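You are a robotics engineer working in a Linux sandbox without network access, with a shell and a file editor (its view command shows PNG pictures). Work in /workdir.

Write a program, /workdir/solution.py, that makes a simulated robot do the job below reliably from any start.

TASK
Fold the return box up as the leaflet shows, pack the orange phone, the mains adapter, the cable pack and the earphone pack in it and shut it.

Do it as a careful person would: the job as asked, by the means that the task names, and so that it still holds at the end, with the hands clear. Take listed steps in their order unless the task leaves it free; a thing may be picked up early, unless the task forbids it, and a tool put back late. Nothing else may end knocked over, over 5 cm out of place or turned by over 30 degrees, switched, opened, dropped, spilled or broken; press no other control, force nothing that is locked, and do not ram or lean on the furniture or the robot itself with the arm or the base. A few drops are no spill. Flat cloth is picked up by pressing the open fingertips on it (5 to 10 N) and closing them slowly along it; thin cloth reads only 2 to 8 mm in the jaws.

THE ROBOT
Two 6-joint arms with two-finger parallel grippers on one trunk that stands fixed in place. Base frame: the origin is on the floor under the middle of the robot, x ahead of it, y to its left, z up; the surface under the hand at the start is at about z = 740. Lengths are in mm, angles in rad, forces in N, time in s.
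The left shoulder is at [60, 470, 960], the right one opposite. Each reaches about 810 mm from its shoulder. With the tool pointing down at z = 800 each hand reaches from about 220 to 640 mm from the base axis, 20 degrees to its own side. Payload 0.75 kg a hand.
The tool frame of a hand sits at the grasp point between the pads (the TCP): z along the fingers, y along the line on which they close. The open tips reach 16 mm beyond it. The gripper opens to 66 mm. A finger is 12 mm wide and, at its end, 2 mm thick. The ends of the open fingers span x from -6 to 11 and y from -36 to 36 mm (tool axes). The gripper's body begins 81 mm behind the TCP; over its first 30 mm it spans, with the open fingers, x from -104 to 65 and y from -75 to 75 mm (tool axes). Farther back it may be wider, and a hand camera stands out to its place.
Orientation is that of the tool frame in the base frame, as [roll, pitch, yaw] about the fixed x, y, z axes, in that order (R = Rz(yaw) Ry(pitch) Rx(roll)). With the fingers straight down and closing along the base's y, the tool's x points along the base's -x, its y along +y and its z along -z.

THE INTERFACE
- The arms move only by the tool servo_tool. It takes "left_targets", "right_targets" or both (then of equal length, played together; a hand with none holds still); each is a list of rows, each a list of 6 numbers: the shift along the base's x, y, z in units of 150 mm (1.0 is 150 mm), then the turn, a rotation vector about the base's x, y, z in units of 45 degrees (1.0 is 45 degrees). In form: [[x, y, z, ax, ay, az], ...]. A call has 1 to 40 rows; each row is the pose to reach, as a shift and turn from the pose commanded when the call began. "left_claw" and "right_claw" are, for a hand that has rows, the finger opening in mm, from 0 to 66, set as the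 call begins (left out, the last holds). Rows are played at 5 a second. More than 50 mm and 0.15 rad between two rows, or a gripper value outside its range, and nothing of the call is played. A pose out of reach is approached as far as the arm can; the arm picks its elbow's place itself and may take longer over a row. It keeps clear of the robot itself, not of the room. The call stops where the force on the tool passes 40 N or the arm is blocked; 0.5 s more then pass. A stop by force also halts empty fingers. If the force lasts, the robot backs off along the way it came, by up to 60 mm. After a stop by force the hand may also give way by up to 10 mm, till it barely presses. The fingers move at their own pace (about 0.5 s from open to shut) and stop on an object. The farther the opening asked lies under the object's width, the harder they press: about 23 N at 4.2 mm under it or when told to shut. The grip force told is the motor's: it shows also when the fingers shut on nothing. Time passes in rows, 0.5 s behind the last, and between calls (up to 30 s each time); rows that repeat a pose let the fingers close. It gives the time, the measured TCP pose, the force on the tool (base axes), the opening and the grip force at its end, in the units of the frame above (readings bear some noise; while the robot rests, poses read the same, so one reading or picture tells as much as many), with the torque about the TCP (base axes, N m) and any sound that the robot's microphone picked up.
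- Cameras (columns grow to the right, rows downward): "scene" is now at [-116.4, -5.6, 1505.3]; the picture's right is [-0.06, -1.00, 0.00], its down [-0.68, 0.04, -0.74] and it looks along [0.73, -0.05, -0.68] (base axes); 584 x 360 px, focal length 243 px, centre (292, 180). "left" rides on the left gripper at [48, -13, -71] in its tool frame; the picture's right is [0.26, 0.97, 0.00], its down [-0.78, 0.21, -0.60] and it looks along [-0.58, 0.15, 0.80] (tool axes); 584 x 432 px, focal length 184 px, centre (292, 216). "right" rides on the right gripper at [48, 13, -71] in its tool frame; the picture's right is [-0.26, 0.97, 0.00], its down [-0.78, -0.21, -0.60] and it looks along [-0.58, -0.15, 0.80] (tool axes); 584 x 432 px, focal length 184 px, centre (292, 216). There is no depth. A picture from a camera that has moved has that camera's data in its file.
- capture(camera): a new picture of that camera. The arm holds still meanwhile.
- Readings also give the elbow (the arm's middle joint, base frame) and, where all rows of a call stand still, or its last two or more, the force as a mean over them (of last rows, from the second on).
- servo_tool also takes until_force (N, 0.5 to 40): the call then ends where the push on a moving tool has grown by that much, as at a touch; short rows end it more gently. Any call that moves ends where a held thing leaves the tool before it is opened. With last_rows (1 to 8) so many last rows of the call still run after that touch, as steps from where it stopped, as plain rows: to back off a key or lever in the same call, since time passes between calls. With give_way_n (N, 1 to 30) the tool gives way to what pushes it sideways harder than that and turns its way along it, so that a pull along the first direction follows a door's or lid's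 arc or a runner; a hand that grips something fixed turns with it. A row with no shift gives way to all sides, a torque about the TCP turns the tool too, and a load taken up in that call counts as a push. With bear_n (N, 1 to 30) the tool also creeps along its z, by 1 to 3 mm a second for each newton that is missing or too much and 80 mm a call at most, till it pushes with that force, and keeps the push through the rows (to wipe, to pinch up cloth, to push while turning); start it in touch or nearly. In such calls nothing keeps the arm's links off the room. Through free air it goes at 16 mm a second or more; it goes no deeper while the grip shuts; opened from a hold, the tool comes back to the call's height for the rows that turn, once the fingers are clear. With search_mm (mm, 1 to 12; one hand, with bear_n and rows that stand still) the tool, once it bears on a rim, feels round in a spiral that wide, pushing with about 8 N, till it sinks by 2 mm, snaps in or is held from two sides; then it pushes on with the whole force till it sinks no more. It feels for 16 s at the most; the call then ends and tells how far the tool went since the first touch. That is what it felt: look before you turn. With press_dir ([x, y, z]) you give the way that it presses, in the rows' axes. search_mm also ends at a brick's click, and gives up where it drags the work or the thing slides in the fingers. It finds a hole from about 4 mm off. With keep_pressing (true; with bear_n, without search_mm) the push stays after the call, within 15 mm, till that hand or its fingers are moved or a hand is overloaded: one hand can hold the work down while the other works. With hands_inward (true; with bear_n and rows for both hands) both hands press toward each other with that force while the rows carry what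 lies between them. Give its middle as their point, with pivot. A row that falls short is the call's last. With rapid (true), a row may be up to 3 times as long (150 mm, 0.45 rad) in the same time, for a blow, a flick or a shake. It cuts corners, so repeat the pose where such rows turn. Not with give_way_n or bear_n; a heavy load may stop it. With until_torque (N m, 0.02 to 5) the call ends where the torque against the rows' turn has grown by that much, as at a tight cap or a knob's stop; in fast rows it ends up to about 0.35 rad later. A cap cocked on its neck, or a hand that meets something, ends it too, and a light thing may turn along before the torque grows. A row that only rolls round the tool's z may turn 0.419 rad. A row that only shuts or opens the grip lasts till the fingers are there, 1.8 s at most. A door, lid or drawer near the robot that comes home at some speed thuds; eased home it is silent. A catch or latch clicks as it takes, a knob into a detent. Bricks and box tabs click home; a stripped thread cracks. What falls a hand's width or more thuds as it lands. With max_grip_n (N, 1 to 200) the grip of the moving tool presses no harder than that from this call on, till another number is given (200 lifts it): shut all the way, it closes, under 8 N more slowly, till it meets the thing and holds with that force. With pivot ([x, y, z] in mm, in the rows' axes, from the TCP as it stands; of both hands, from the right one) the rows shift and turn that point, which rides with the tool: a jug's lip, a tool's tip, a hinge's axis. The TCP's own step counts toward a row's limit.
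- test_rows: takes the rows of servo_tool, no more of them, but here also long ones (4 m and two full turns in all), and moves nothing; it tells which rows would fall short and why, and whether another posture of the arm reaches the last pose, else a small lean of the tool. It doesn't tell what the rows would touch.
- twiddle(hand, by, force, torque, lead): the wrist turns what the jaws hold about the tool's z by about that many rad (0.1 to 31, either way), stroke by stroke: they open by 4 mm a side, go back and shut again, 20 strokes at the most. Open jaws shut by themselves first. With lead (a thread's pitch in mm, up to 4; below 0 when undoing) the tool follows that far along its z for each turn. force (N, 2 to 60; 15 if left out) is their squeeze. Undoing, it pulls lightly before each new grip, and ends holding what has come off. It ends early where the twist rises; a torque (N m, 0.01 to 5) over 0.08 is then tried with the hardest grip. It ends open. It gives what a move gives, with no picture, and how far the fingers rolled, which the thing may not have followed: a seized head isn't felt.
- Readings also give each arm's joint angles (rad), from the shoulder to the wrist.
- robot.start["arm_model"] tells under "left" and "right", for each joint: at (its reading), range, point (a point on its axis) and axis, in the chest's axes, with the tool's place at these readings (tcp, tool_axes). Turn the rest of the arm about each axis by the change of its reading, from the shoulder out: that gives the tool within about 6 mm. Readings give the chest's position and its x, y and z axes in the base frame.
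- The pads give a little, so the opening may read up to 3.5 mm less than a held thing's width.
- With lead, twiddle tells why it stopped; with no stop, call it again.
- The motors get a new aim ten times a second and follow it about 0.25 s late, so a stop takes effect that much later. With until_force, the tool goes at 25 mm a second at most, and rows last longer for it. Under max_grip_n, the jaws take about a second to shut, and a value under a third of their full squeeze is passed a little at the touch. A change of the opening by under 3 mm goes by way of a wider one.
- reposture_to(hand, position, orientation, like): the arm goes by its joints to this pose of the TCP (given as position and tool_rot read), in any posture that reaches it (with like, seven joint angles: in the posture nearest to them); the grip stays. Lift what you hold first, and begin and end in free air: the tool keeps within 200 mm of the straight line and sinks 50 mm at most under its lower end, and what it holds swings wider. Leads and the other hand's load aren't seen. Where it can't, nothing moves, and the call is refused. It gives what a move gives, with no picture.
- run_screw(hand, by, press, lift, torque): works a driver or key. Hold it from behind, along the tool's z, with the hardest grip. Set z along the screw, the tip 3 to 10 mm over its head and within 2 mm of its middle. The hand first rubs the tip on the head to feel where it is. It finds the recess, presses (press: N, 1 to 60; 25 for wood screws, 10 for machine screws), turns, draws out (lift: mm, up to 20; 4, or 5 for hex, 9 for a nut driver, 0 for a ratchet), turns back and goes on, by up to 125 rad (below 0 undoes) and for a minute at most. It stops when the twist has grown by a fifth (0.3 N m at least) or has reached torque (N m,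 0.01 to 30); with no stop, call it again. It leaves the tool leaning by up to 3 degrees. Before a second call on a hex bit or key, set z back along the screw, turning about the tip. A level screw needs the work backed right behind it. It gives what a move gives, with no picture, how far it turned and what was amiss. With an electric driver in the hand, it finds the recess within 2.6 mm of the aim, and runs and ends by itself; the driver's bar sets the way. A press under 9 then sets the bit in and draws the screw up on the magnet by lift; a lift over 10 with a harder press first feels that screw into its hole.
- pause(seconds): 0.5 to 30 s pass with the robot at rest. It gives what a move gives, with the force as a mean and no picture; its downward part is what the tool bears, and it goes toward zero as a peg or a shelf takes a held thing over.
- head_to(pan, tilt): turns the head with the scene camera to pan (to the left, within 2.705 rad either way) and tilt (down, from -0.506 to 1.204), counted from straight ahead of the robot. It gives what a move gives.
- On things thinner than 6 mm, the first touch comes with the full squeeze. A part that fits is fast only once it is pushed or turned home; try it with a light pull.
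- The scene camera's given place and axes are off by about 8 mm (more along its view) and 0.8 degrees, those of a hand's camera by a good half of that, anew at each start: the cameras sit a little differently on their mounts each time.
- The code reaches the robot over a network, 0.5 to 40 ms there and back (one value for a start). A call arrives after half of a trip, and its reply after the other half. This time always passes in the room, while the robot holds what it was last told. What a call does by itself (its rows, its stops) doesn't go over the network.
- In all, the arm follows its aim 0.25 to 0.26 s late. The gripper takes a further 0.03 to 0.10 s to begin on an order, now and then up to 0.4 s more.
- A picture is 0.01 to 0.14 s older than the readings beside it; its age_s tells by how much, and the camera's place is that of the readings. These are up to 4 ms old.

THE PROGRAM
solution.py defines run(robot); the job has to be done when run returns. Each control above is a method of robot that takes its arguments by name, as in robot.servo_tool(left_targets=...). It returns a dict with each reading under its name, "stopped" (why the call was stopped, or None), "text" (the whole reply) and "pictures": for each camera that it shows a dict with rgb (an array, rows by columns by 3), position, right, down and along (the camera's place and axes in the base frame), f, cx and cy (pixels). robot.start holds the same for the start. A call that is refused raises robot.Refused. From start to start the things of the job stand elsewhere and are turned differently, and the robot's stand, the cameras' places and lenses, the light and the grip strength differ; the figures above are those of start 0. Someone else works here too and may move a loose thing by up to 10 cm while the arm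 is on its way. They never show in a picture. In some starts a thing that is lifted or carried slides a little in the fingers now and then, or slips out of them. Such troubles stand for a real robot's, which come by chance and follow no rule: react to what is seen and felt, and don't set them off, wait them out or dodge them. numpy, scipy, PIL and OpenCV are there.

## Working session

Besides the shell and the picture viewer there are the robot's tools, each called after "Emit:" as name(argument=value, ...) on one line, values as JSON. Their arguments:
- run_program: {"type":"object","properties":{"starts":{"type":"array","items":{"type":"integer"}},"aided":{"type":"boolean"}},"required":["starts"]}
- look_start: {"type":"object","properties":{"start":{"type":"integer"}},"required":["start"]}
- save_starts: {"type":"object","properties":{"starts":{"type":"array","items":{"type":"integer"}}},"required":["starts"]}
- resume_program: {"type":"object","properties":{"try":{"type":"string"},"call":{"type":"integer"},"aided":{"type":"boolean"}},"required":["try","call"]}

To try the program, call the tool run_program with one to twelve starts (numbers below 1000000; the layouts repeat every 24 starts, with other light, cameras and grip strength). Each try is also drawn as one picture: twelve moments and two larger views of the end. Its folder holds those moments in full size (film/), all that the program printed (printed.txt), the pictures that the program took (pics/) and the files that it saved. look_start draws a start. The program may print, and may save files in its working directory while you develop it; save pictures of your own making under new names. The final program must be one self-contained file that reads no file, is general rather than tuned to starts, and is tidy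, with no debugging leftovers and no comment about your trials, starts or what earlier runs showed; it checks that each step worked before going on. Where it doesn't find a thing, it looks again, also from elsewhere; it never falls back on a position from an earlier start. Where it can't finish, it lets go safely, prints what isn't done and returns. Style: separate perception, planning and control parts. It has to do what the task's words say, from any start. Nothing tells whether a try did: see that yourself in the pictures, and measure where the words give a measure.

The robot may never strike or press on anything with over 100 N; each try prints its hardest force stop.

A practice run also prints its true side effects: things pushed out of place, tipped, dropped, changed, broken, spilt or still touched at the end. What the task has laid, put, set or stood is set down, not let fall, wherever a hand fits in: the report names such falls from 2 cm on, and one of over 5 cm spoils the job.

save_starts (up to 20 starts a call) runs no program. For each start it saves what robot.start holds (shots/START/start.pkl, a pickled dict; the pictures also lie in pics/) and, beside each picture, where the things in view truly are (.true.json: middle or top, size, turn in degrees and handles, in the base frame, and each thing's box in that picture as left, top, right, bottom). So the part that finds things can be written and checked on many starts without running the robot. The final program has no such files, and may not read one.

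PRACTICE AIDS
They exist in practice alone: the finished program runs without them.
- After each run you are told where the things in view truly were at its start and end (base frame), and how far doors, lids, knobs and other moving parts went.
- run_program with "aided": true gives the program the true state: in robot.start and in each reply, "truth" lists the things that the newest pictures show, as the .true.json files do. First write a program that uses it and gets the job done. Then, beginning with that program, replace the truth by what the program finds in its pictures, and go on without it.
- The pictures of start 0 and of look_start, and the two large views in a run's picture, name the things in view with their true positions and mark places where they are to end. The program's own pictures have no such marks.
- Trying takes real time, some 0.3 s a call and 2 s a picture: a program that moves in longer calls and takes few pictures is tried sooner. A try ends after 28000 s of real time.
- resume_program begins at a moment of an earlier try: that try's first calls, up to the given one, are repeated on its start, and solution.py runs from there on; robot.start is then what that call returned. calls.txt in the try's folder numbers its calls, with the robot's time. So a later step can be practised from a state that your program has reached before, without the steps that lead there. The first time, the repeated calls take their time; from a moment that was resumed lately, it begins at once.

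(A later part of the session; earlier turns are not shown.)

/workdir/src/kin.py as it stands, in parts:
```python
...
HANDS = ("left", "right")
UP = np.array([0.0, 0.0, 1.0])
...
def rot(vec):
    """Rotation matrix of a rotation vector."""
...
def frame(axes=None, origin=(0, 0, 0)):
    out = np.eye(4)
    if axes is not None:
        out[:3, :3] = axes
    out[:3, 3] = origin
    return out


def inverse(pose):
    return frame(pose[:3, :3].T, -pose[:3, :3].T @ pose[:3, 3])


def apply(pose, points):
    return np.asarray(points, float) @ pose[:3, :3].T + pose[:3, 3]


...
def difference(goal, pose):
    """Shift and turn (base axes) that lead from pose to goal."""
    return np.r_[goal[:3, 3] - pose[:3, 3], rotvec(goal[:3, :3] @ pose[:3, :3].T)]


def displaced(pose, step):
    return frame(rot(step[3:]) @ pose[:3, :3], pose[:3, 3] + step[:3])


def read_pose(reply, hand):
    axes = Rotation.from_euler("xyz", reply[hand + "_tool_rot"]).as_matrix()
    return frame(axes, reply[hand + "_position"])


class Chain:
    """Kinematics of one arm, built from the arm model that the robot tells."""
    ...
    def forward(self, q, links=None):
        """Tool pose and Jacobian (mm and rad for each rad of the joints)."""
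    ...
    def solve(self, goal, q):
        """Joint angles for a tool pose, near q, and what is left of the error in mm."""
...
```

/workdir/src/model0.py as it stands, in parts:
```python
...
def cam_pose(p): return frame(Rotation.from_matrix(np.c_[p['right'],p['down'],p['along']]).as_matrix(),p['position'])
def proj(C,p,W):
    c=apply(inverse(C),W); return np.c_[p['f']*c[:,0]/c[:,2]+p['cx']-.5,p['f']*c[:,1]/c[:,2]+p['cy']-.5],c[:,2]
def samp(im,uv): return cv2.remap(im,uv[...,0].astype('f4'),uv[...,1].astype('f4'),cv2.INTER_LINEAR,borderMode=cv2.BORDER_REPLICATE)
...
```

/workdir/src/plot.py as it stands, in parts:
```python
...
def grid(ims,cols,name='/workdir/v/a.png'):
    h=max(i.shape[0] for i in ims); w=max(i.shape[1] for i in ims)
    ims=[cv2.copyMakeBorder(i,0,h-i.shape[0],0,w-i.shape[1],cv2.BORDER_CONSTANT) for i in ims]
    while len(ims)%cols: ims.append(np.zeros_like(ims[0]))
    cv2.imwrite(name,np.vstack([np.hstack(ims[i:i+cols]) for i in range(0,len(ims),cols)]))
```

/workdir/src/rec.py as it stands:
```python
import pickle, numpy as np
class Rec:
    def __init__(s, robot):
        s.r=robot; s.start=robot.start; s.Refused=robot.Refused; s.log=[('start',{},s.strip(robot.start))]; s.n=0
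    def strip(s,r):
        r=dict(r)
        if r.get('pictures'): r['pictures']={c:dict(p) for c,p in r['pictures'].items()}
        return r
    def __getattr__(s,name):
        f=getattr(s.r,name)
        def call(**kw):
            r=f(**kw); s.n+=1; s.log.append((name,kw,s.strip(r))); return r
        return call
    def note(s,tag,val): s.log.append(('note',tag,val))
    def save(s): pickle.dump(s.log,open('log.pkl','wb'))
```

```bash
cd /workdir; cat > ident3.py <<'EOF'
import sys,pickle; sys.path.insert(0,'src')
from kin import *
np.set_printoptions(precision=2,suppress=True,linewidth=200)
def grav(ch,q):
    L=[];T,J=ch.forward(q,L);P,A=L
    ms=[(0.8,(P[1]+P[2])/2,1),(0.7,(P[2]+P[4])/2,3),(0.2,P[4],4),(0.75,T[:3,3]-T[:3,2]*110-T[:3,0]*5,5)]
    return np.array([sum(m*9.81e-3*np.cross(A[j],c-P[j])@-UP for m,c,k in ms if k>=j) for j in range(6)])
for run in sys.argv[1:]:
  log=pickle.load(open(f'runs/{run}/log.pkl','rb')); st=log[0][2]
  for h in HANDS:
    ch=Chain(st,h); rows=[]; qp=ch.zero; s=np.zeros(6)
    for i,(n,a,r) in enumerate(log):
        if n=='note':
            nn,aa,rr=log[i-1]
            if nn!='servo_tool' or h+'_targets' not in aa: continue
            q=np.array(rr[h+'_joint angles'])[ch.used]
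            qc,_=ch.solve(r[h],q); s=np.clip(s*.7+(qc-qp)/.008,-1,1); qp=qc
            J=ch.forward(q)[1]
            rows.append((difference(r[h],read_pose(rr,h)),J,grav(ch,q),s.copy(),q))
    W=np.array([1,1,1,200,200,200.])
    y=np.concatenate([r[0]*W for r in rows])
    for name,feat in (('const',lambda J,g,s,q:np.eye(6)),('fric',lambda J,g,s,q:np.c_[np.eye(6),J*s*1e-3]),('grav+fric',lambda J,g,s,q:np.c_[np.eye(6),J*s*1e-3,(J*g*1e-3)[:,1:5]]),('grav+fric+b',lambda J,g,s,q:np.c_[np.eye(6),J*s*1e-3,(J*g*1e-3)[:,1:5],J*1e-3])):
        A=np.concatenate([feat(*r[1:])*W[:,None] for r in rows]); c=np.linalg.lstsq(A,y,rcond=None)[0]
        print(run,h,name,'rms',(y-A@c).reshape(-1,6).std(0),'' if len(c)<16 else f'c0 {c[:6]*W} fr {c[6:12]} g {c[12:16]} b {c[16:]}')
EOF
python3 ident3.py 004_start0 004_start1
```

```text
004_start0 left const rms [2.04 2.46 5.98 2.62 3.4  1.31] 
004_start0 left fric rms [1.56 1.37 3.9  1.8  2.94 1.09] 
004_start0 left grav+fric rms [1.22 1.38 3.16 1.72 2.48 1.24] c0 [-0.59  1.23 -6.82  2.65 -0.78  0.53] fr [ 4.11 13.73  9.96  1.72  5.09  1.35] g [-2.06 -2.96 38.63 -6.05] b []
004_start0 left grav+fric+b rms [1.27 1.44 3.12 1.63 2.44 1.02] c0 [ 1.    2.19 -4.4   3.05 -1.31  1.69] fr [ 4.07 13.81 10.32  2.    5.84  1.86] g [-2.09 -4.58 32.16  2.72] b [ 2.37  2.58 10.75  5.19 -8.77 -5.89]
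004_start0 right const rms [1.97 1.73 7.05 2.87 3.72 1.1 ] 
004_start0 right fric rms [1.42 1.3  5.37 2.39 2.98 0.74] 
004_start0 right grav+fric rms [1.06 1.27 4.13 2.04 2.88 0.77] c0 [ -1.57  -1.72 -10.52  -4.27   1.86  -0.39] fr [ 2.47 17.07  6.6   3.54  1.31  2.91] g [-2.71 -5.08 33.71 -0.89] b []
004_start0 right grav+fric+b rms [1.17 1.01 4.1  2.01 2.74 0.75] c0 [  0.74  -1.72 -10.08  -2.72   2.15  -0.78] fr [ 2.52 17.19  6.93  2.58  2.8   2.73] g [ -2.42 -12.63  30.57  -0.88] b [ 6.19 -4.28 32.65 -9.23  2.38  7.75]
004_start1 left const rms [1.71 1.78 6.4  2.73 1.85 1.3 ] 
004_start1 left fric rms [1.72 1.34 4.63 2.3  1.3  1.11] 
004_start1 left grav+fric rms [1.37 1.22 3.91 2.04 1.25 1.36] c0 [-0.07 -0.9  -4.4   0.21  1.7  -0.62] fr [ 2.6  12.52  7.66  0.92  1.76  2.64] g [-2.25 -2.23 32.77 -0.88] b []
004_start1 left grav+fric+b rms [1.38 1.27 3.9  2.06 1.3  1.15] c0 [ 0.58 -0.42 -2.83  0.49  1.37 -1.  ] fr [ 2.54 12.6   7.82  0.9   1.97  2.86] g [-2.55 -1.1  27.43 -0.96] b [ 1.28  3.93 -1.23  1.52 -4.95  2.92]
004_start1 right const rms [1.74 1.86 7.31 2.76 3.66 1.11] 
004_start1 right fric rms [1.4  1.55 4.92 2.18 2.82 0.91] 
004_start1 right grav+fric rms [1.22 0.89 3.66 1.74 2.79 0.96] c0 [ -4.44  -3.99 -10.11  -4.58   2.94  -0.2 ] fr [ 1.76 18.92  8.12  3.27  4.4   2.73] g [ -2.27  -6.17  22.49 -10.91] b []
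004_start1 right grav+fric+b rms [1.18 0.89 3.62 1.73 2.63 0.86] c0 [-5.72 -1.91 -9.45 -2.94  3.51  1.08] fr [ 1.58 19.06  8.53  2.54  5.91  2.56] g [ -2.33 -12.78  20.34  -8.95] b [ -1.48   1.89  24.24 -11.03   2.55   9.08]
```

```bash
cd /workdir; cat > ident4.py <<'EOF'
import sys,pickle; sys.path.insert(0,'src')
from kin import *
from scipy.optimize import least_squares
np.set_printoptions(precision=2,suppress=True,linewidth=200)
def grav(ch,q):
    L=[];T,J=ch.forward(q,L);P,A=L
    ms=[(0.8,(P[1]+P[2])/2,1),(0.7,(P[2]+P[4])/2,3),(0.2,P[4],4),(0.75,T[:3,3]-T[:3,2]*110-T[:3,0]*5,5)]
    return np.array([sum(m*9.81e-3*np.cross(A[j],c-P[j])@-UP for m,c,k in ms if k>=j) for j in range(6)])
for run in sys.argv[1:]:
  log=pickle.load(open(f'runs/{run}/log.pkl','rb')); st=log[0][2]
  for h in HANDS:
    ch=Chain(st,h); rows=[]; prev=read_pose(st,h); qc=ch.zero; t0=0
    for i,(n,a,r) in enumerate(log):
        if n=='note':
            nn,aa,rr=log[i-1]
            q=np.array(rr[h+'_joint angles'])[ch.used]
            d=difference(r[h],prev); path=[]
            for t in np.linspace(0,1,9)[1:]:
                qc,_=ch.solve(displaced(prev,d*t),qc); path.append((qc,grav(ch,qc),np.linalg.inv(ch.forward(qc)[1])))
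            prev=r[h]; nr=len(aa.get(h+'_targets',[])); rest=0.5+0.2*sum(np.allclose(x,aa[h+'_targets'][-1]) for x in aa[h+'_targets'][:-1]) if nr else rr['clock']-t0; t0=rr['clock']
            rows.append((path,rest,difference(r[h],read_pose(rr,h)),ch.forward(qc)[1]))
    W=np.array([1,1,1,200,200,200.])
    def res(x):
        c0=x[:6]/W; a=x[6:12]*1e-3; b=x[12:18]*1e-3; c=x[18:24]*1e-3; tau=np.exp(x[24:30]); out=[]; lag=np.zeros(6); qp=None
        for path,rest,e,J in rows:
            for q,g,Ji in path:
                q=q+Ji@c0
                if qp is not None: w=np.abs(a+b*np.abs(g)); lag=np.clip(lag+q-qp,-w,w)
                qp=q
            lag=lag*np.exp(-rest/tau)
            out.append((J@(lag-c*g)-c0-e)*W)
        return np.r_[np.concatenate(out),x[12:24]*.03,(x[24:]-2)*.3]
    x0=np.r_[np.zeros(6),3,10,8,3,3,3,np.zeros(12),[2]*6]
    s=least_squares(res,x0); x=s.x
    print(run,h,'rms',s.fun[:-18].reshape(-1,6).std(0),'c0',x[:6],'\n   a',x[6:12],'b',x[12:18],'c',x[18:24],'tau',np.exp(x[24:]),'g0',grav(ch,ch.zero))
EOF
python3 ident4.py 004_start0 004_start1
```

```text
004_start0 left rms [0.82 0.79 0.87 0.9  1.73 0.75] c0 [-0.75 -0.17  7.98 -3.22 -0.12 -0.41] 
   a [4.56 1.62 5.74 3.46 8.59 2.77] b [  0.     2.5    1.13  -8.25 -13.4   -6.5 ] c [ -0.     3.56   0.44 -25.08  25.65  25.15] tau [  11.26   14.67    9.55   16.37 1525.81    2.19] g0 [ 0.    6.14  3.82  0.03  0.01 -0.  ]
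004_start0 right rms [0.68 0.64 1.01 0.97 2.08 0.6 ] c0 [-1.6  -0.55  4.8   2.56 -0.92  0.43] 
   a [ 2.81  4.16  0.88  3.44 36.9   4.52] b [ -0.     2.23   2.31   4.54   6.27 -12.21] c [ -0.     2.74   1.22 -20.28  14.91 -17.63] tau [ 23.36  19.02   3.75  44.04   0.3  379.84] g0 [ 0.    6.03  3.83  0.03  0.02 -0.  ]
004_start1 left rms [0.79 0.67 0.85 1.5  0.71 0.86] c0 [-0.33  1.89  4.62  0.57 -1.54  0.46] 
   a [ 2.99 10.16  6.48  6.77  2.59  5.2 ] b [  0.     1.32   0.58 -20.99  -6.    -4.29] c [  0.     3.24   0.12 -13.    11.38  13.66] tau [ 100.91   40.56    6.31 2401.05  159.94  262.22] g0 [ 0.    5.33  3.64 -0.02  0.01  0.  ]
004_start1 right rms [0.85 0.86 0.98 1.03 1.79 0.77] c0 [ 2.49  3.    5.82  2.8  -1.78  0.04] 
   a [ 2.54  8.22 -0.38  4.76  9.09  5.  ] b [  0.     1.8    2.72 -10.4  -10.68 -17.76] c [ -0.     2.09   4.09 -14.56  10.33  -5.37] tau [ 651.68   22.24    6.95    9.48 2829.38 1220.01] g0 [ 0.    6.    3.75  0.02  0.02 -0.  ]
```

```bash
cd /workdir; cat > src/ctl.py <<'EOF'
from kin import *

ROW_UNITS = np.array([150.0] * 3 + [np.pi / 4] * 3)
STIFFNESS = np.array([60.0, 200.0, 200.0, 15.0, 37.0, 10.0])


class Arm:
    """One soft arm: what it reads, what it was told, and how far it trails."""

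    def __init__(self, start, hand):
        self.hand = hand
        self.chain = Chain(start, hand)
        self.offsets = np.zeros(6)
        self.q = self.chain.zero.copy()
        self.read(start)
        self.slip = np.zeros(6)
        self.trail = np.r_[np.zeros(6), np.ones(6), 2.9, 1.5, 10.0, 10.0]
        self.doubt = np.diag(np.r_[[4.0] * 3, [0.01] * 3, [0.5, 0.2, 0.3, 0.6, 0.6, 0.6], 0.8, 1.5, 15, 15] ** 2)
        self.told = self.command(self.q, self.slip)
        self.goal = self.pose()
        self.push = np.zeros(3)
        self.free = True

    def read(self, reply):
        h = self.hand
        self.q, _ = self.chain.solve(read_pose(reply, h), np.array(reply[h + "_joint angles"])[self.chain.used])
        self.opening = reply[h + "_gripper_width"]
        self.force = np.array(reply[h + "_contact_force"])

    def pose(self):
        """Best estimate of where the tool truly is."""
        return self.chain.forward(self.q + self.offsets)[0]

    def weight_torques(self, q):
        links = []
        tool, jac = self.chain.forward(q, links)
        points, axes = links
        masses = ((0.8, (points[1] + points[2]) / 2, 1), (0.7, (points[2] + points[4]) / 2, 3),
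                  (0.2, points[4], 4), (0.75, apply(tool, [-5, 0, -110]), 5))
        torques = np.zeros(6)
        for mass, centre, last in masses:
            torques[:last + 1] -= 9.81e-3 * mass * np.cross(axes, centre - points)[:last + 1, 2]
        return torques, tool, jac

    def lead_terms(self, q, slip):
        """How the command must lead the joints at q, as a linear map of the trail figures."""
        torques, tool, jac = self.weight_torques(q)
        friction = np.array([3, 6, 3, 4, 5, 4]) + np.array([0, 2, 1.7, 0, 0, 0]) * np.abs(torques)
        joints = np.c_[np.diag(friction * slip), -np.diag(torques)[:, 1:5]] * 1e-3
        return joints, tool, jac

    def command(self, q, slip, push=np.zeros(3)):
        """The pose to tell so that the joints come to q and the tool presses with push."""
        joints, _, jac = self.lead_terms(q, slip)
        lead = joints @ self.trail[6:] + jac[:3].T @ push * 1e-3 / STIFFNESS
        return displaced(self.chain.forward(q + lead)[0], self.trail[:6])

    def learn(self, moved):
        """Refine the trail figures from a move that ended in free air."""
        joints, _, jac = self.lead_terms(self.q, self.slip)
        terms = np.c_[np.eye(6), jac @ joints]
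        error = difference(self.told, self.command(self.q, self.slip))
        band = np.array([3, 16, 9, 4, 5, 4]) * 1e-3
        loose = np.where(np.abs(moved) > 0.02, 0.15, 1.0) * band
        noise = jac @ np.diag(loose ** 2) @ jac.T + np.diag(np.r_[[0.5] * 3, [0.004] * 3] ** 2)
        self.doubt[:6, :6] += np.diag(np.r_[[0.4] * 3, [0.001] * 3] ** 2)
        gain = self.doubt @ terms.T @ np.linalg.inv(terms @ self.doubt @ terms.T + noise)
        self.trail += gain @ error
        self.doubt -= gain @ terms @ self.doubt

    def lose_track(self):
        """After a stop the commanded pose is near the measured one, but not known."""
        self.slip[:] = 0
        self.told = self.command(self.q, self.slip)
        self.doubt[:6, :6] += np.diag(np.r_[[15.0] * 3, [0.04] * 3] ** 2)
        self.goal = self.pose()


def line(start, goal, speed=30.0):
    """Poses from start to goal, one for each row, speed in mm a row."""
    step = difference(goal, start)
    count = int(max(np.linalg.norm(step[:3]) / speed, np.linalg.norm(step[3:]) / min(0.11, speed / 100))) + 1
    return [displaced(start, step * (i + 1) / count) for i in range(count)]


class OutOfReach(Exception):
    pass


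class Arms:
    """Plays paths of true tool poses on both arms."""

    def __init__(self, robot):
        self.robot = robot
        self.arm = {h: Arm(robot.start, h) for h in HANDS}
        self.reply = robot.start

    def __getitem__(self, hand):
        return self.arm[hand]

    def follow(self, paths, claws=None, push=None, touch=(), rest=1):
        """Play the paths together. Hands in touch, or with a push, end against something."""
        push = push or {}
        count = max([len(p) for p in paths.values()] + [1]) + rest
        commands, moved = {}, {}
        for hand in paths:
            arm = self.arm[hand]
            path = list(paths[hand]) or [arm.goal]
            path += [path[-1]] * (count - len(path))
            wanted = np.array(push.get(hand, np.zeros(3)), float)
            q, slip, commands[hand] = arm.q.copy(), arm.slip.copy(), []
            if not arm.free:
                q = arm.chain.solve(arm.goal, q + arm.offsets)[0] - arm.offsets
            marks = q.copy()
            for i, pose in enumerate(path):
                solved, miss = arm.chain.solve(pose, q + arm.offsets)
                if miss > 1.0:
                    raise OutOfReach(f"{hand} hand at {pose[:3, 3].round()}")
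                change = solved - arm.offsets - q
                marks = np.where(change * slip < 0, q, marks)
                slip = np.clip(slip + change / 0.002, -1, 1)
                q = q + change
                force = arm.push + (wanted - arm.push) * min(1.0, (i + 1) / 2)
                commands[hand].append(arm.command(q, slip, force))
            moved[hand] = (q - marks, slip, path[-1], wanted)
        stopped = self.play(commands, claws or {})
        for hand, (travel, slip, goal, wanted) in moved.items():
            arm = self.arm[hand]
            if stopped:
                arm.lose_track()
                arm.push, arm.free = np.zeros(3), False
                continue
            arm.slip, arm.goal, arm.push = slip, goal, wanted
            arm.free = hand not in touch and not wanted.any()
            if arm.free:
                arm.learn(travel)
        return stopped

    def play(self, commands, claws):
        for hand in commands:
            commands[hand] = [self.arm[hand].told] + commands[hand]
        dense = {hand: [] for hand in commands}
        for i in range(1, len(next(iter(commands.values())))):
            steps = {h: difference(c[i], c[i - 1]) for h, c in commands.items()}
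            parts = int(max(max(np.linalg.norm(s[:3]) / 49, np.linalg.norm(s[3:]) / 0.147) for s in steps.values())) + 1
            for hand, step in steps.items():
                dense[hand] += [displaced(commands[hand][i - 1], step * (k + 1) / parts) for k in range(parts)]
        first = 0
        while first < len(next(iter(dense.values()))):
            call, count = {}, 40
            for hand, poses in dense.items():
                turns = [np.linalg.norm(difference(p, self.arm[hand].told)[3:]) for p in poses[first:first + 40]]
                count = min([count] + [i for i, turn in enumerate(turns) if turn > 2.6])
            for hand, poses in dense.items():
                arm, chunk = self.arm[hand], poses[first:first + count]
                call[hand + "_targets"] = [(difference(p, arm.told) / ROW_UNITS).tolist() for p in chunk]
                arm.told = chunk[-1]
                if hand in claws and first == 0:
                    call[hand + "_claw"] = float(claws[hand])
            self.reply = self.robot.servo_tool(**call)
            for arm in self.arm.values():
                arm.read(self.reply)
            if self.reply["stopped"] or "out of reach" in self.reply["text"]:
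                return self.reply["stopped"] or "out of reach"
            first += count
        return None

    def go(self, goals, speed=30.0, **options):
        return self.follow({h: line(self.arm[h].goal, g, speed) for h, g in goals.items()}, **options)
EOF
cat > src/dev.py <<'EOF'
from ctl import *
from rec import Rec
import pickle
np.set_printoptions(precision=1,suppress=True,linewidth=200)
DOWN=np.diag([-1.,1,-1])
TIP=frame(None,[2,0,16])
def az(h,p): return np.arctan2(p[1]-(470 if h=='left' else -470),p[0]-60)
def tool(p,heading,tilt,roll=0,tip=(2,0,16)):
    R=rot([0,0,heading])@rot([0,-np.radians(tilt),0])@rot([0,0,np.radians(roll)])@DOWN
    return frame(R,np.array(p,float)-R@np.array(tip,float))
def wrap(main):
    def run(robot):
        robot=Rec(robot)
        try: main(robot)
        finally: robot.save()
    return run
OFF0={'left':np.radians([-0.44,0.2,-0.4,0.69,1.08,-1.54]),'right':np.radians([-0.09,0.66,-0.8,-1.08,1.4,-2.02])}
EOF
cat > solution.py <<'EOF'
import sys; sys.path.insert(0,'/workdir/src')
from dev import *
@wrap
def run(robot):
    A=Arms(robot)
    for h in HANDS: A[h].offsets=OFF0[h]; A[h].goal=A[h].pose()
    def rep(t,*hs):
        for h in hs:
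            d=difference(A[h].pose(),A[h].goal); print(t,h,'tip',apply(A[h].pose(),[2,0,16]),'err',d[:3],np.degrees(d[3:]),'F',A[h].force,A.reply[h+'_torque'],A.reply['stopped'])
    A.go({'left':tool([380,120,800],-.9,0),'right':tool([380,-120,800],.9,0)}); rep('a',*HANDS)
    for w in (66,45,20,0):
        A.follow({h:[] for h in HANDS},claws={h:w for h in HANDS},rest=3); rep(w,*HANDS); print(A['left'].opening,A['right'].opening)
        for h in HANDS: robot.capture(camera=h)
    A.go({'left':tool([400,100,900],-.9,0),'right':tool([350,-120,900],1.3,30)},claws={'right':66}); rep('b',*HANDS)
    for roll in (0,90):
        A.go({'left':tool([400,60,880],-np.pi/2,0,roll),'right':tool([400,-10,940],np.pi/2,85)}); rep('c',*HANDS)
        robot.capture(camera='right')
    A.go({'left':tool([400,150,900],-.9,0),'right':tool([400,-120,900],1.3,30)},claws={'right':0}); rep('b',*HANDS)
    for h,p,hd,tl in (('left',[560,150],-.6,35),('right',[540,-250],.5,10)):
        A.go({h:tool([*p,800],hd,tl)}); rep('up',h)
        A.go({h:tool([*p,755],hd,tl)},speed=10); rep('near',h)
        for z in (748,744,740,736,732,728,724):
            A.go({h:tool([*p,z],hd,tl)},speed=4,touch=[h]); rep(z,h)
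        robot.capture(camera=h)
        t=np.array([-np.sin(az(h,p)),np.cos(az(h,p))])
        for d in (4,8,16,24,0,-12,-24):
            A.go({h:tool([*(p+d*t),724],hd,tl)},speed=4,touch=[h]); rep(f'side{d}',h)
        robot.capture(camera=h)
        A.go({h:tool([*p,800],hd,tl)},speed=10); rep('up',h)
        print(A[h].trail)
EOF
```

```text
(no output)
```

Emit:
run_program(starts=[0], aided=true)

```text
start 0: the program ran to its end; ended at 68 s after 57 calls; force stops 0; side effects: none; picture: runs/005_start0/film.png
truly, at the start (base frame, mm): return box middle [408.0, 26.0, 741.0], turned 165.0 degrees; orange phone middle [404.0, 377.0, 748.0], turned 114.0 degrees; return box inside top [408.0, 24.0, 743.0], turned 165.0 degrees; mains adapter middle [635.0, 276.0, 751.0], turned 11.0 degrees; cable pack middle [383.0, -351.0, 750.0], turned -24.0 degrees; earphone pack middle [629.0, -350.0, 749.0], turned 174.0 degrees; return box right front ear middle [314.0, 154.0, 741.0], turned to -0.0 degrees (shut 90.0, open 0.0); return box right side middle [288.0, 57.0, 741.0], turned to 0.0 degrees (shut 90.0, open 0.0); return box front wall middle [433.0, 122.0, 741.0], turned to -0.0 degrees (shut 90.0, open 0.0); return box wall top middle [440.0, 149.0, 741.0], turned to -0.0 degrees (shut 90.0, open 0.0); return box inner wall middle [447.0, 175.0, 741.0], turned to -0.0 degrees (shut 90.0, open 0.0); return box lid middle [359.0, -160.0, 741.0], turned to -0.0 degrees (shut 90.0, open 0.0); return box right lid wing middle [249.0, -134.0, 741.0], turned to 0.0 degrees (shut 90.0, open 0.0); return box lid flap middle [337.0, -246.0, 741.0], turned to 0.0 degrees (shut 90.0, open 0.0); return box right back ear middle [264.0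, -38.0, 741.0], turned to 0.0 degrees (shut 90.0, open 0.0); return box back wall middle [383.0, -70.0, 741.0], turned to -0.0 degrees (shut 90.0, open 0.0)
truly, at the end (base frame, mm): return box middle [408.0, 26.0, 741.0], turned 165.0 degrees; orange phone middle [404.0, 377.0, 748.0], turned 114.0 degrees; return box inside top [408.0, 24.0, 743.0], turned 165.0 degrees; mains adapter middle [635.0, 276.0, 751.0], turned 11.0 degrees; cable pack middle [383.0, -351.0, 750.0], turned -24.0 degrees; earphone pack middle [629.0, -350.0, 749.0], turned 174.0 degrees; return box left front ear middle [553.0, 91.0, 741.0], turned to -0.0 degrees (shut 90.0, open 0.0); return box left lid wing middle [468.0, -192.0, 741.0], turned to 0.0 degrees (shut 90.0, open 0.0); return box inner wall middle [447.0, 175.0, 741.0], turned to -0.0 degrees (shut 90.0, open 0.0); return box wall top middle [440.0, 149.0, 741.0], turned to -0.0 degrees (shut 90.0, open 0.0); return box front wall middle [433.0, 122.0, 741.0], turned to -0.0 degrees (shut 90.0, open 0.0); return box left back ear middle [503.0, -100.0, 741.0], turned to 0.0 degrees (shut 90.0, open 0.0); return box left side middle [528.0, -5.0, 741.0], turned to 0.0 degrees (shut 90.0, open 0.0); return box lid middle [359.0, -160.0, 741.0], turned to -0.0 degrees (shut 90.0, open 0.0); return box lid flap middle [337.0, -246.0, 741.0], turned to 0.0 degrees (shut 90.0, open 0.0); return box back wall middle [383.0, -70.0, 741.0], turned to -0.0 degrees (shut 90.0, open 0.0)
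truly, parts that move: return box right front ear turns from 90 (shut) to 0 (open) degrees: -0 at the start, -0 to -0 on the way, -0 at the end; return box right side turns from 90 (shut) to 0 (open) degrees: 0 at the start, 0 to 0 on the way, 0 at the end; return box front wall turns from 90 (shut) to 0 (open) degrees: -0 at the start, -0 to -0 on the way, -0 at the end; return box wall top turns from 90 (shut) to 0 (open) degrees: -0 at the start, -0 to -0 on the way, -0 at the end; return box inner wall turns from 90 (shut) to 0 (open) degrees: -0 at the start, -0 to -0 on the way, -0 at the end; return box lid turns from 90 (shut) to 0 (open) degrees: -0 at the start, -0 to -0 on the way, -0 at the end; return box right lid wing turns from 90 (shut) to 0 (open) degrees: 0 at the start, 0 to 0 on the way, 0 at the end; return box lid flap turns from 90 (shut) to 0 (open) degrees: 0 at the start, 0 to 0 on the way, 0 at the end
11.2] [0.33, 0.09, -0.04] None
side-24 left tip [570.8 143.6 743.9] err [23.  13.9 19.5] [-1.2 -2.4  1.9] F [ 5.7 10.3 13.7] [0.37, -0.1, 0.24] None
up left tip [558.8 151.2 797.4] err [-1.1  1.1 -2.5] [0.4 0.4 0.1] F [-1.5 -0.5 -5.2] [0.13, 0.06, -0.01] None
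[ 0.6 -1.1  0.8 -0.   0.  -0.   1.2  1.   1.2  0.6  0.5  0.8  3.3  1.5  9.3 15.3]
up right tip [ 540.4 -249.9  800.6] err [0.5 0.1 0.6] [-0.   0.2 -0.1] F [-12.8  -6.3   0.2] [0.17, -0.26, -0.01] None
near right tip [ 537.7 -251.6  754.4] err [-2.3 -1.5 -0.6] [-0.3  0.3 -0.1] F [0.8 1.5 4. ] [-0.15, 0.31, 0.01] None
748 right tip [ 539.4 -250.1  747.7] err [-0.5 -0.1 -0.3] [ 0.1  0.1 -0. ] F [-11.1  -3.6   3.4] [-0.19, 0.31, -0.01] None
744 right tip [ 540.2 -249.9  743.6] err [ 0.2  0.1 -0.4] [-0.  0. -0.] F [-10.8  -4.3   3.5] [-0.18, 0.28, 0.05] None
740 right tip [ 540.6 -250.1  739.3] err [ 0.6 -0.1 -0.7] [-0.   0.1 -0. ] F [-9.5 -4.7  4.5] [-0.14, 0.22, 0.06] None
736 right tip [ 541.2 -249.8  739.1] err [1.2 0.2 3.1] [ 0. -0. -0.] F [-14.5  -5.5  10.7] [-0.23, 0.39, 0.04] None
732 right tip [ 542.3 -249.4  738.9] err [2.2 0.5 6.9] [ 0.2 -0.3 -0. ] F [-11.6  -5.6  16.2] [-0.35, 0.53, 0.06] None
728 right tip [ 542.9 -249.   738.7] err [ 2.8  0.9 10.7] [ 0.2 -0.3 -0. ] F [-15.9  -7.3  20.6] [-0.38, 0.71, 0.06] None
724 right tip [ 543.4 -248.9  738.8] err [ 3.3  1.  14.8] [ 0.3 -0.6 -0. ] F [-18.6  -8.1  25.1] [-0.42, 0.85, 0.06] None
side4 right tip [ 543.6 -248.7  738.8] err [ 5.1 -2.4 14.8] [ 0.2 -0.6 -0.4] F [-12.6  -8.6  25.9] [-0.34, 0.82, 0.02] None
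side8 right tip [ 543.6 -248.5  738.9] err [ 6.7 -5.8 14.9] [ 0.2 -0.7 -0.4] F [-11.8  -9.8  24. ] [-0.37, 0.85, -0.05] None
side16 right tip [ 544.  -247.9  738.8] err [ 10.3 -12.4  14.8] [-0.3 -1.  -0.6] F [ -8.5 -13.9  26. ] [-0.48, 0.88, 0.02] None
side24 right tip [ 544.7 -246.   739.1] err [ 14.3 -17.6  15.1] [-0.4 -1.5 -0.9] F [ -5.3 -15.4  23.3] [-0.43, 0.81, 0.07] None
side0 right tip [ 544.8 -245.9  739. ] err [ 4.5  3.9 15. ] [ 0.7 -1.   0.1] F [-13.8  -5.1  16.2] [-0.09, 0.13, -0.01] None
side-12 right tip [ 544.8 -246.2  738.7] err [-0.4 14.4 14.7] [ 1.3 -0.8  0.7] F [-11.    2.2  17. ] [-0.22, 0.59, 0.01] None
side-24 right tip [ 546.3 -247.5  738.9] err [-3.8 23.9 14.8] [ 1.6 -0.7  0.9] F [-18.2   4.5  18.5] [0.0, 0.21, -0.02] None
up right tip [ 538.9 -248.9  800.5] err [-1.   1.1  0.5] [-0.   0.2  0. ] F [ 0.8 -0.9 -6.6] [0.17, -0.29, -0.02] None
[ 0.6 -0.5  0.9  0.  -0.   0.   1.   1.   0.9  0.5  1.   0.8  3.2  1.4 22.   5.1]
```

```bash
cd /workdir; head -38 runs/005_start0/printed.txt; rm -f v/a.png; python3 - <<'EOF'
import sys,pickle; sys.path.insert(0,'src')
from plot import *
log=pickle.load(open('runs/005_start0/log.pkl','rb'))
ims=[r['pictures'][a['camera']]['rgb'][...,::-1] for n,a,r in log if n=='capture']
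g=lambda i:(255*(i/255.)**0.6).astype('uint8')
z=lambda i,f:cv2.resize(i,None,fx=f,fy=f,interpolation=cv2.INTER_CUBIC)
grid([g(ims[i]) for i in (1,5,7,8,9,10)],3)
EOF
```

```text
a left tip [378.6 122.7 793.8] err [-1.4  2.6 -6.2] [ 0.3 -0.1 -0.2] F [-7.9  8.6  2.4] [0.24, 0.15, 0.04] None
a right tip [ 378.1 -117.6  798.8] err [-1.8  2.4 -1.2] [-0.1  0.2 -0.1] F [-8.3 -8.   3.1] [-0.23, 0.2, 0.02] None
66 left tip [380.  119.3 805. ] err [ 0.1 -0.6  5. ] [-0.3  0.2  0.3] F [ 4.2 -6.  -4.2] [0.16, 0.22, 0.04] None
66 right tip [ 380.8 -120.8  799.6] err [ 0.8 -0.8 -0.4] [ 0.  -0.   0.4] F [ 9.  10.4 -3.5] [-0.16, 0.23, -0.04] None
65.9 65.9
45 left tip [379.4 120.8 801.6] err [-0.6  0.8  1.6] [-0.1 -0.   0. ] F [ 3.3 -2.3  3.7] [0.14, 0.22, 0.02] None
45 right tip [ 380.7 -120.6  800.4] err [ 0.7 -0.7  0.4] [ 0.  -0.2  0.1] F [ 7.3  7.3 -5.2] [0.14, -0.13, 0.06] None
45.1 45.1
20 left tip [381.  119.9 801.8] err [ 1.  -0.1  1.8] [ 0.1 -0.3  0. ] F [-8.5  9.5  1.3] [-0.23, -0.14, 0.03] None
20 right tip [ 378.9 -121.6  800.2] err [-1.  -1.6  0.2] [-0.3  0.2 -0.4] F [-1.5 -1.3 -1.7] [-0.11, 0.02, 0.06] None
19.8 19.8
0 left tip [380.  119.5 800.8] err [-0.  -0.5  0.8] [-0.   0.   0.2] F [-4.2  5.   1.4] [-0.19, -0.2, -0.06] None
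0 right tip [ 380.7 -118.4  799.6] err [ 0.6  1.5 -0.4] [ 0.4 -0.3  0.2] F [-5.9 -6.6  1.1] [0.11, -0.06, -0.07] None
0.0 0.0
b left tip [401.1 100.9 904.3] err [1.1 0.9 4.3] [-0.1  0.1 -0.1] F [-5.2  5.7 -4.2] [-0.19, -0.18, -0.01] None
b right tip [ 351.7 -121.1  897.2] err [ 1.6 -1.  -2.8] [-0.5 -0.2 -0.3] F [ 7.1  7.9 -1.1] [-0.16, 0.17, 0.12] None
c left tip [401.1  58.6 882.4] err [ 1.1 -1.4  2.4] [-0.2 -0.2  0.3] F [-11.   14.2  -2.1] [-0.16, -0.21, -0.01] None
c right tip [402.1 -11.3 936.9] err [ 1.9 -1.2 -3.1] [-0.3 -0.  -0.7] F [-8.1 -4.8  3.1] [-0.31, -0.05, -0.16] None
c left tip [399.4  60.6 879.1] err [-0.6  0.5 -0.9] [0.4 0.2 0. ] F [-5.1  5.9 -1.1] [-0.02, 0.06, 0.02] None
c right tip [400.  -10.1 939.2] err [ 0.1 -0.1 -0.7] [-0.2  0.1  0.2] F [ 0.1 -0.8 -3.1] [-0.14, -0.01, -0.22] None
b left tip [399.9 147.8 900.8] err [-0.1 -2.1  0.8] [-0.1 -0.  -0.4] F [ 11.5 -10.7   0.8] [0.19, 0.16, 0.02] None
b right tip [ 402.5 -120.3  903.1] err [ 2.4 -0.3  3.1] [ 0.3 -0.5  0.1] F [-0.6  0.4 -7.5] [0.19, -0.23, -0.16] None
up left tip [558.6 151.9 801.5] err [-1.3  1.8  1.6] [0.  0.3 0.3] F [-10.    5.8   3.1] [0.14, 0.28, -0.03] None
near left tip [560.4 151.2 754. ] err [ 0.4  1.2 -1. ] [-0.  -0.3  0.1] F [-10.1   6.2   4.7] [0.19, 0.26, -0.03] None
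748 left tip [560.2 149.9 747.9] err [ 0.2 -0.2 -0.1] [0.3 0.  0.3] F [-10.4   7.4   4.6] [0.07, 0.25, 0.02] None
744 left tip [561.4 148.7 743.8] err [ 1.4 -1.3 -0.2] [0.2 0.1 0.3] F [-9.3  5.4  4.8] [0.18, 0.23, -0.02] None
740 left tip [562.7 147.8 743.8] err [ 2.6 -2.3  3.8] [-0.  -0.3  0.1] F [-9.1  5.4  8.8] [0.23, 0.25, -0.03] None
736 left tip [563.5 147.  743.7] err [ 3.3 -3.   7.6] [-0.2 -0.5  0.3] F [-10.5   7.   11.4] [0.23, 0.33, -0.07] None
732 left tip [564.9 146.1 743.7] err [ 4.7 -3.8 11.5] [-0.4 -1.   0.1] F [-14.8   8.6  15.4] [0.25, 0.41, -0.05] None
728 left tip [566.6 144.9 743.7] err [ 6.3 -4.9 15.5] [-0.5 -1.2  0. ] F [-18.2  11.1  18.3] [0.32, 0.43, -0.05] None
724 left tip [568.2 144.1 743.5] err [ 7.8 -5.7 19.3] [-0.8 -1.6  0.2] F [-14.1   9.3  21.1] [0.29, 0.46, -0.05] None
side4 left tip [568.5 143.9 743.5] err [ 5.9 -9.2 19.2] [-1.1 -1.6 -0.4] F [-17.1   8.   21.1] [0.27, 0.48, -0.05] None
side8 left tip [568.9 143.7 743.6] err [  4.2 -12.6  19.3] [-1.2 -1.6 -0.6] F [-13.7   3.9  18.6] [0.13, 0.38, -0.06] None
side16 left tip [569.3 143.7 743.7] err [  0.3 -19.3  19.4] [-1.5 -1.6 -1.2] F [-15.8   1.3  19.6] [0.07, 0.32, -0.07] None
side24 left tip [570.8 144.7 743.9] err [ -2.3 -24.9  19.6] [-1.5 -1.5 -1.5] F [-17.9   0.   18.7] [-0.04, 0.25, -0.01] None
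side0 left tip [571.2 144.9 743.8] err [10.7 -4.9 19.5] [-1.3 -2.1  0.4] F [10.8 -3.4  9.4] [0.13, 0.23, -0.05] None
side-12 left tip [571.2 144.6 743.8] err [17.   4.9 19.4] [-1.2 -2.4  0.6] F [ 8.5  1.8 11.2] [0.33, 0.09, -0.04] None
side-24 left tip [570.8 143.6 743.9] err [23.  13.9 19.5] [-1.2 -2.4  1.9] F [ 5.7 10.3 13.7] [0.37, -0.1, 0.24] None
```

View /workdir/v/a.png

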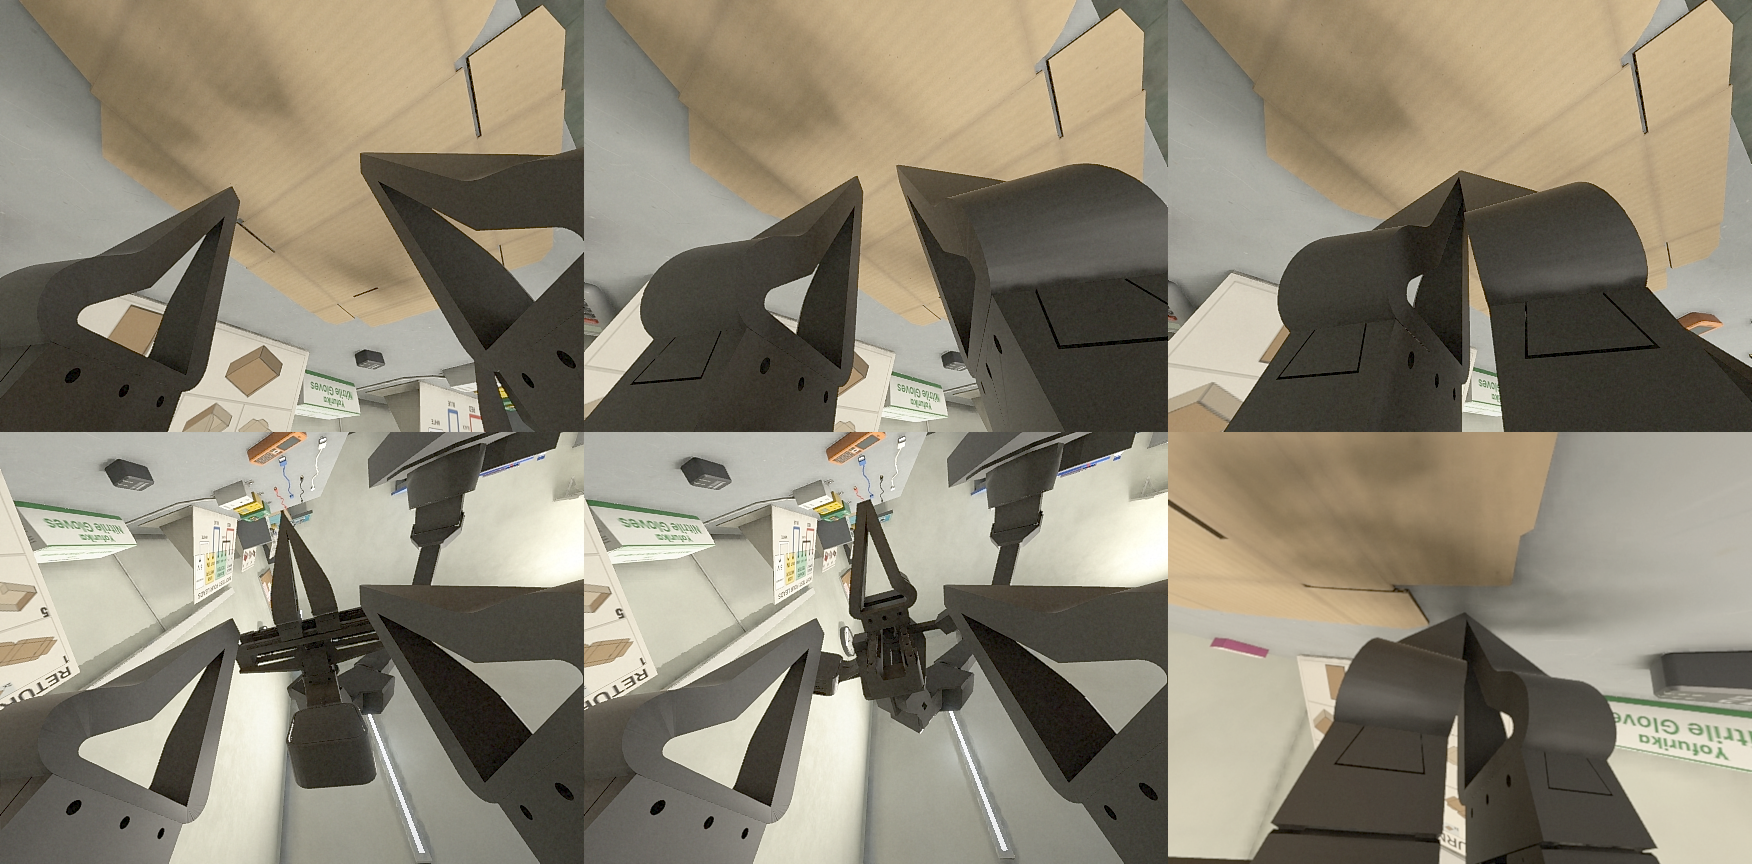

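```bash
cd /workdir; rm -f v/a.png; python3 - <<'EOF'
import sys,pickle; sys.path.insert(0,'src')
from plot import *; from dev import *; from model0 import *
log=pickle.load(open('runs/005_start0/log.pkl','rb')); st=log[0][2]
A={h:Arm(st,h) for h in HANDS}
for h in HANDS: A[h].offsets=OFF0[h]
M=inverse(read_pose(st,'right'))@cam_pose(st['pictures']['right'])@frame(rot(np.radians([0.11,-0.06,-0.12])),[-2.38,5.41,1.21])
print(inverse(read_pose(st,'right'))@cam_pose(st['pictures']['right']),M)
k=0;ims=[]
for n,a,r in log[1:]:
    if n=='servo_tool':
        for h in HANDS: A[h].read(r)
    if n=='capture':
        if k in(8,9):
            p=r['pictures']['right']; C=A['right'].pose()@M; s=4
            U,Z=np.meshgrid(np.arange(-110,110,1/s),np.arange(-190,30,1/s))
            P=np.c_[U.ravel()*0,U.ravel(),Z.ravel()] if k==8 else np.c_[U.ravel(),U.ravel()*0,Z.ravel()]
            uv,_=proj(C,p,apply(A['left'].pose(),P)); im=samp(p['rgb'][...,::-1].copy(),uv.reshape(*U.shape,2)); im=(255*(im/255.)**0.6).astype('uint8')
            for u in range(-100,101,20): cv2.line(im,((u+110)*s,0),((u+110)*s,880),(255,120,0),1); cv2.putText(im,str(u),((u+110)*s+2,12),0,.45,(0,0,255))
            for z in range(-180,30,20): cv2.line(im,(0,(z+190)*s),(880,(z+190)*s),(255,120,0),1); cv2.putText(im,str(z),(2,(z+190)*s-2),0,.45,(0,0,255))
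            ims.append(im)
        k+=1
grid(ims,2)
EOF
```

```text
[[ -0.3  -0.8  -0.6  47.5]
 [  1.   -0.2  -0.2  13. ]
 [  0.   -0.6   0.8 -70.3]
 [  0.    0.    0.    1. ]] [[ -0.3  -0.8  -0.6  43.3]
 [  1.   -0.2  -0.2   9.4]
 [  0.   -0.6   0.8 -72.6]
 [  0.    0.    0.    1. ]]
```

View /workdir/v/a.png

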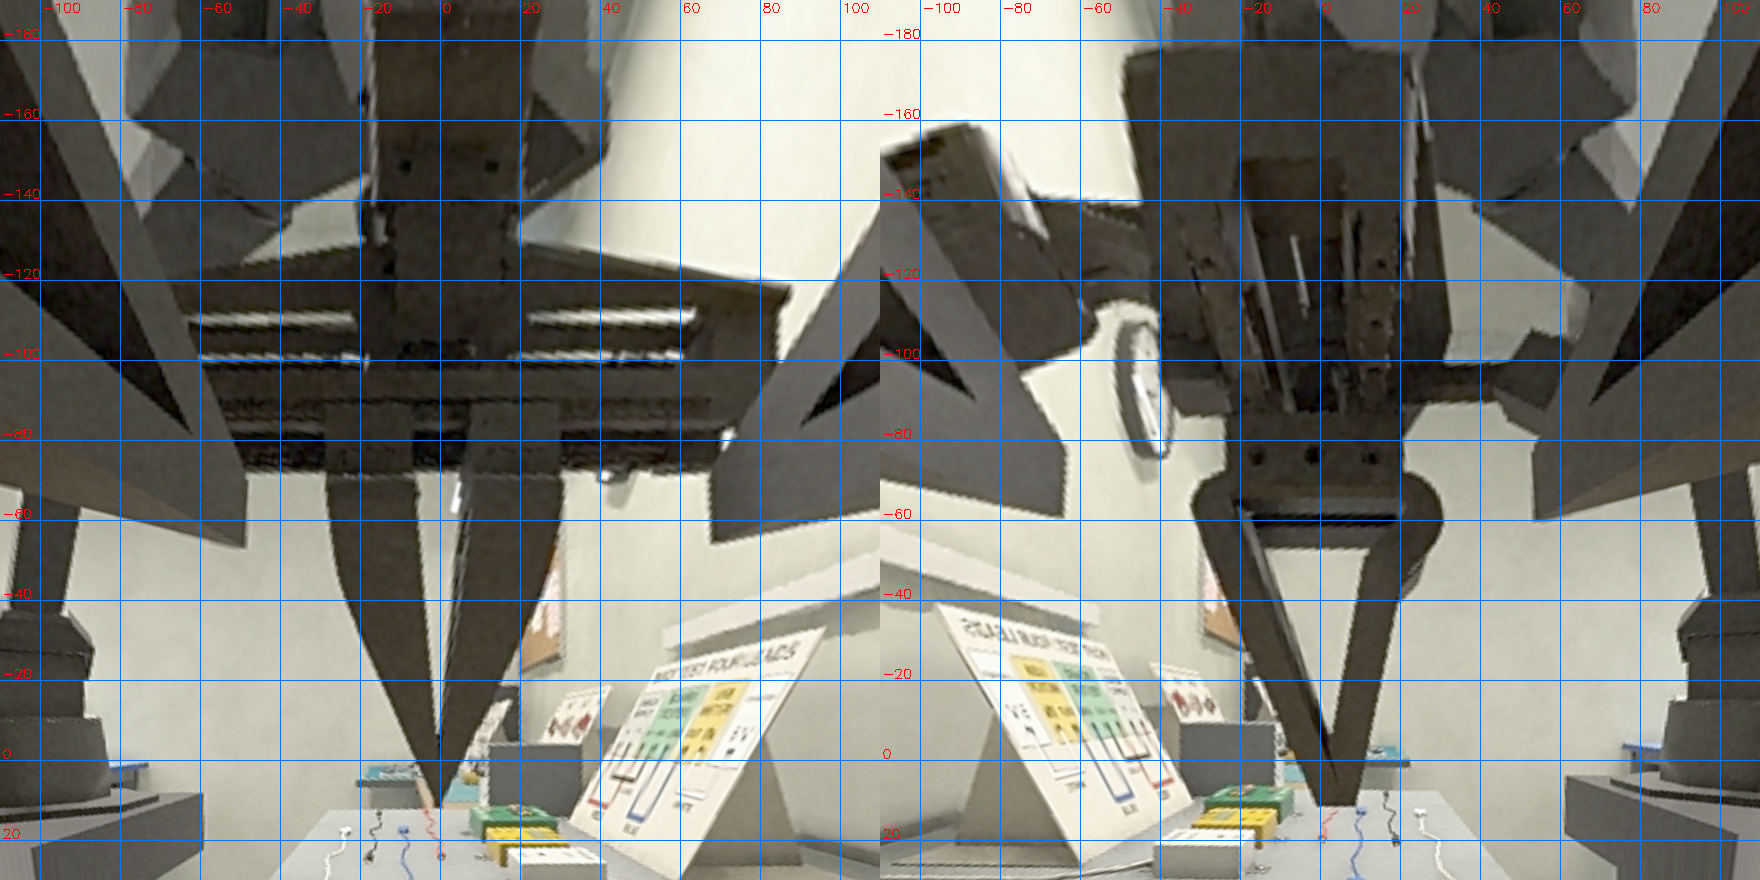

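```bash
cd /workdir; cat >> src/dev.py <<'EOF'
import builtins
def say(*a):
    with open('out.txt','a') as f: builtins.print(*a,file=f)
SHORT={'right front ear':'RFE','left front ear':'LFE','right back ear':'RBE','left back ear':'LBE','right side':'RS','left side':'LS','front wall':'FW','wall top':'WT','inner wall':'IW','back wall':'BW','lid':'LID','lid flap':'FLAP','right lid wing':'RW','left lid wing':'LW'}
def truth(r): return {t['name']:t for t in r.get('truth',[])}
def angles(r): return {SHORT[n[11:]]:t['now'] for n,t in truth(r).items() if 'now' in t and n[11:] in SHORT}
def boxpose(r):
    b=truth(r)['return box']; return frame(rot([0,0,np.radians(b['yaw'])]),[*b['centre'][:2],741.5])
def state(r):
    b=truth(r).get('return box',{}); return f"box {b.get('centre')} {b.get('yaw')} t{b.get('tilt')} ".replace('.0','')+' '.join(f'{k}{v:.0f}' for k,v in sorted(angles(r).items()) if abs(v)>.5)
def wedge(p,heading,tilt,roll,w=66):
    T=tool(p,heading,tilt,roll); s=-1 if T[2,1]>0 else 1
    return tool(p,heading,tilt,roll,(4,s*(w/2+1),16))
def arc(B,piv,out,a,r): 
    a=np.radians(a); return apply(B,np.array([*piv,0])+r*(np.cos(a)*np.array([*out,0])+np.sin(a)*UP))
EOF
sed -i 's/STIFFNESS = .*/STIFFNESS = np.array([140.0, 380.0, 320.0, 20.0, 55.0, 15.0])/' src/ctl.py
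cat > solution.py <<'EOF'
import sys; sys.path.insert(0,'/workdir/src')
from dev import *
@wrap
def run(robot):
    A=Arms(robot)
    for h in HANDS: A[h].offsets=OFF0[h]; A[h].goal=A[h].pose()
    B=frame(rot([0,0,np.radians(165.3)]),[408,26,741.5])
    def rep(t,*hs):
        say(t,*[f"{h[0]} err {difference(A[h].pose(),A[h].goal)[:3]} F {A[h].force}" for h in hs],A.reply['stopped'] or '',state(A.reply))
    P=lambda x,y,z=0:apply(B,[x,y,z])
    hd=np.radians(75.3)
    H=lambda z:tool(P(-20,150,z),-1.1,40)
    W=lambda p:wedge(p,hd,50,90)
    A.go({'left':H(80),'right':W(P(0,315,80))}); rep('a',*HANDS)
    A.go({'left':H(12),'right':W(P(0,315,12))},speed=12); rep('b',*HANDS)
    A.go({'left':H(3),'right':W(P(0,315,-7))},speed=4,push={'left':[0,0,-8]},touch=['right']); rep('c',*HANDS)
    robot.capture(camera='right');robot.capture(camera='scene')
    for y in (305,301,297,293,289):
        A.go({'right':W(P(0,y,-6))},speed=3,touch=['right']); rep(y,'right')
    robot.capture(camera='right')
    for a in (0,10,20,30,45):
        A.go({'right':W(arc(B,(0,261),(0,1),a,29))},speed=3,touch=['right']); rep(f'arc{a}','right')
    robot.capture(camera='right')
    for top in (45,70,90,110,130,150):
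        A.follow({'right':[W(arc(B,(0,261),(0,1),a,29)) for a in np.arange(20,top+1,5)]},touch=['right'],rest=3); rep(f'top{top}','right')
        A.follow({'right':[W(arc(B,(0,261),(0,1),a,29)) for a in np.arange(top,9,-5)]},touch=['right']); rep(f'back','right')
        say(state(robot.pause(seconds=5)))
    robot.capture(camera='right');robot.capture(camera='scene')
    say(state(robot.pause(seconds=30)));say(state(robot.pause(seconds=30)))
EOF
cat > last.sh <<'EOF'
#!/bin/bash
ls -d /workdir/runs/* | sort | tail -1
EOF
chmod +x last.sh
```

```text
(no output)
```

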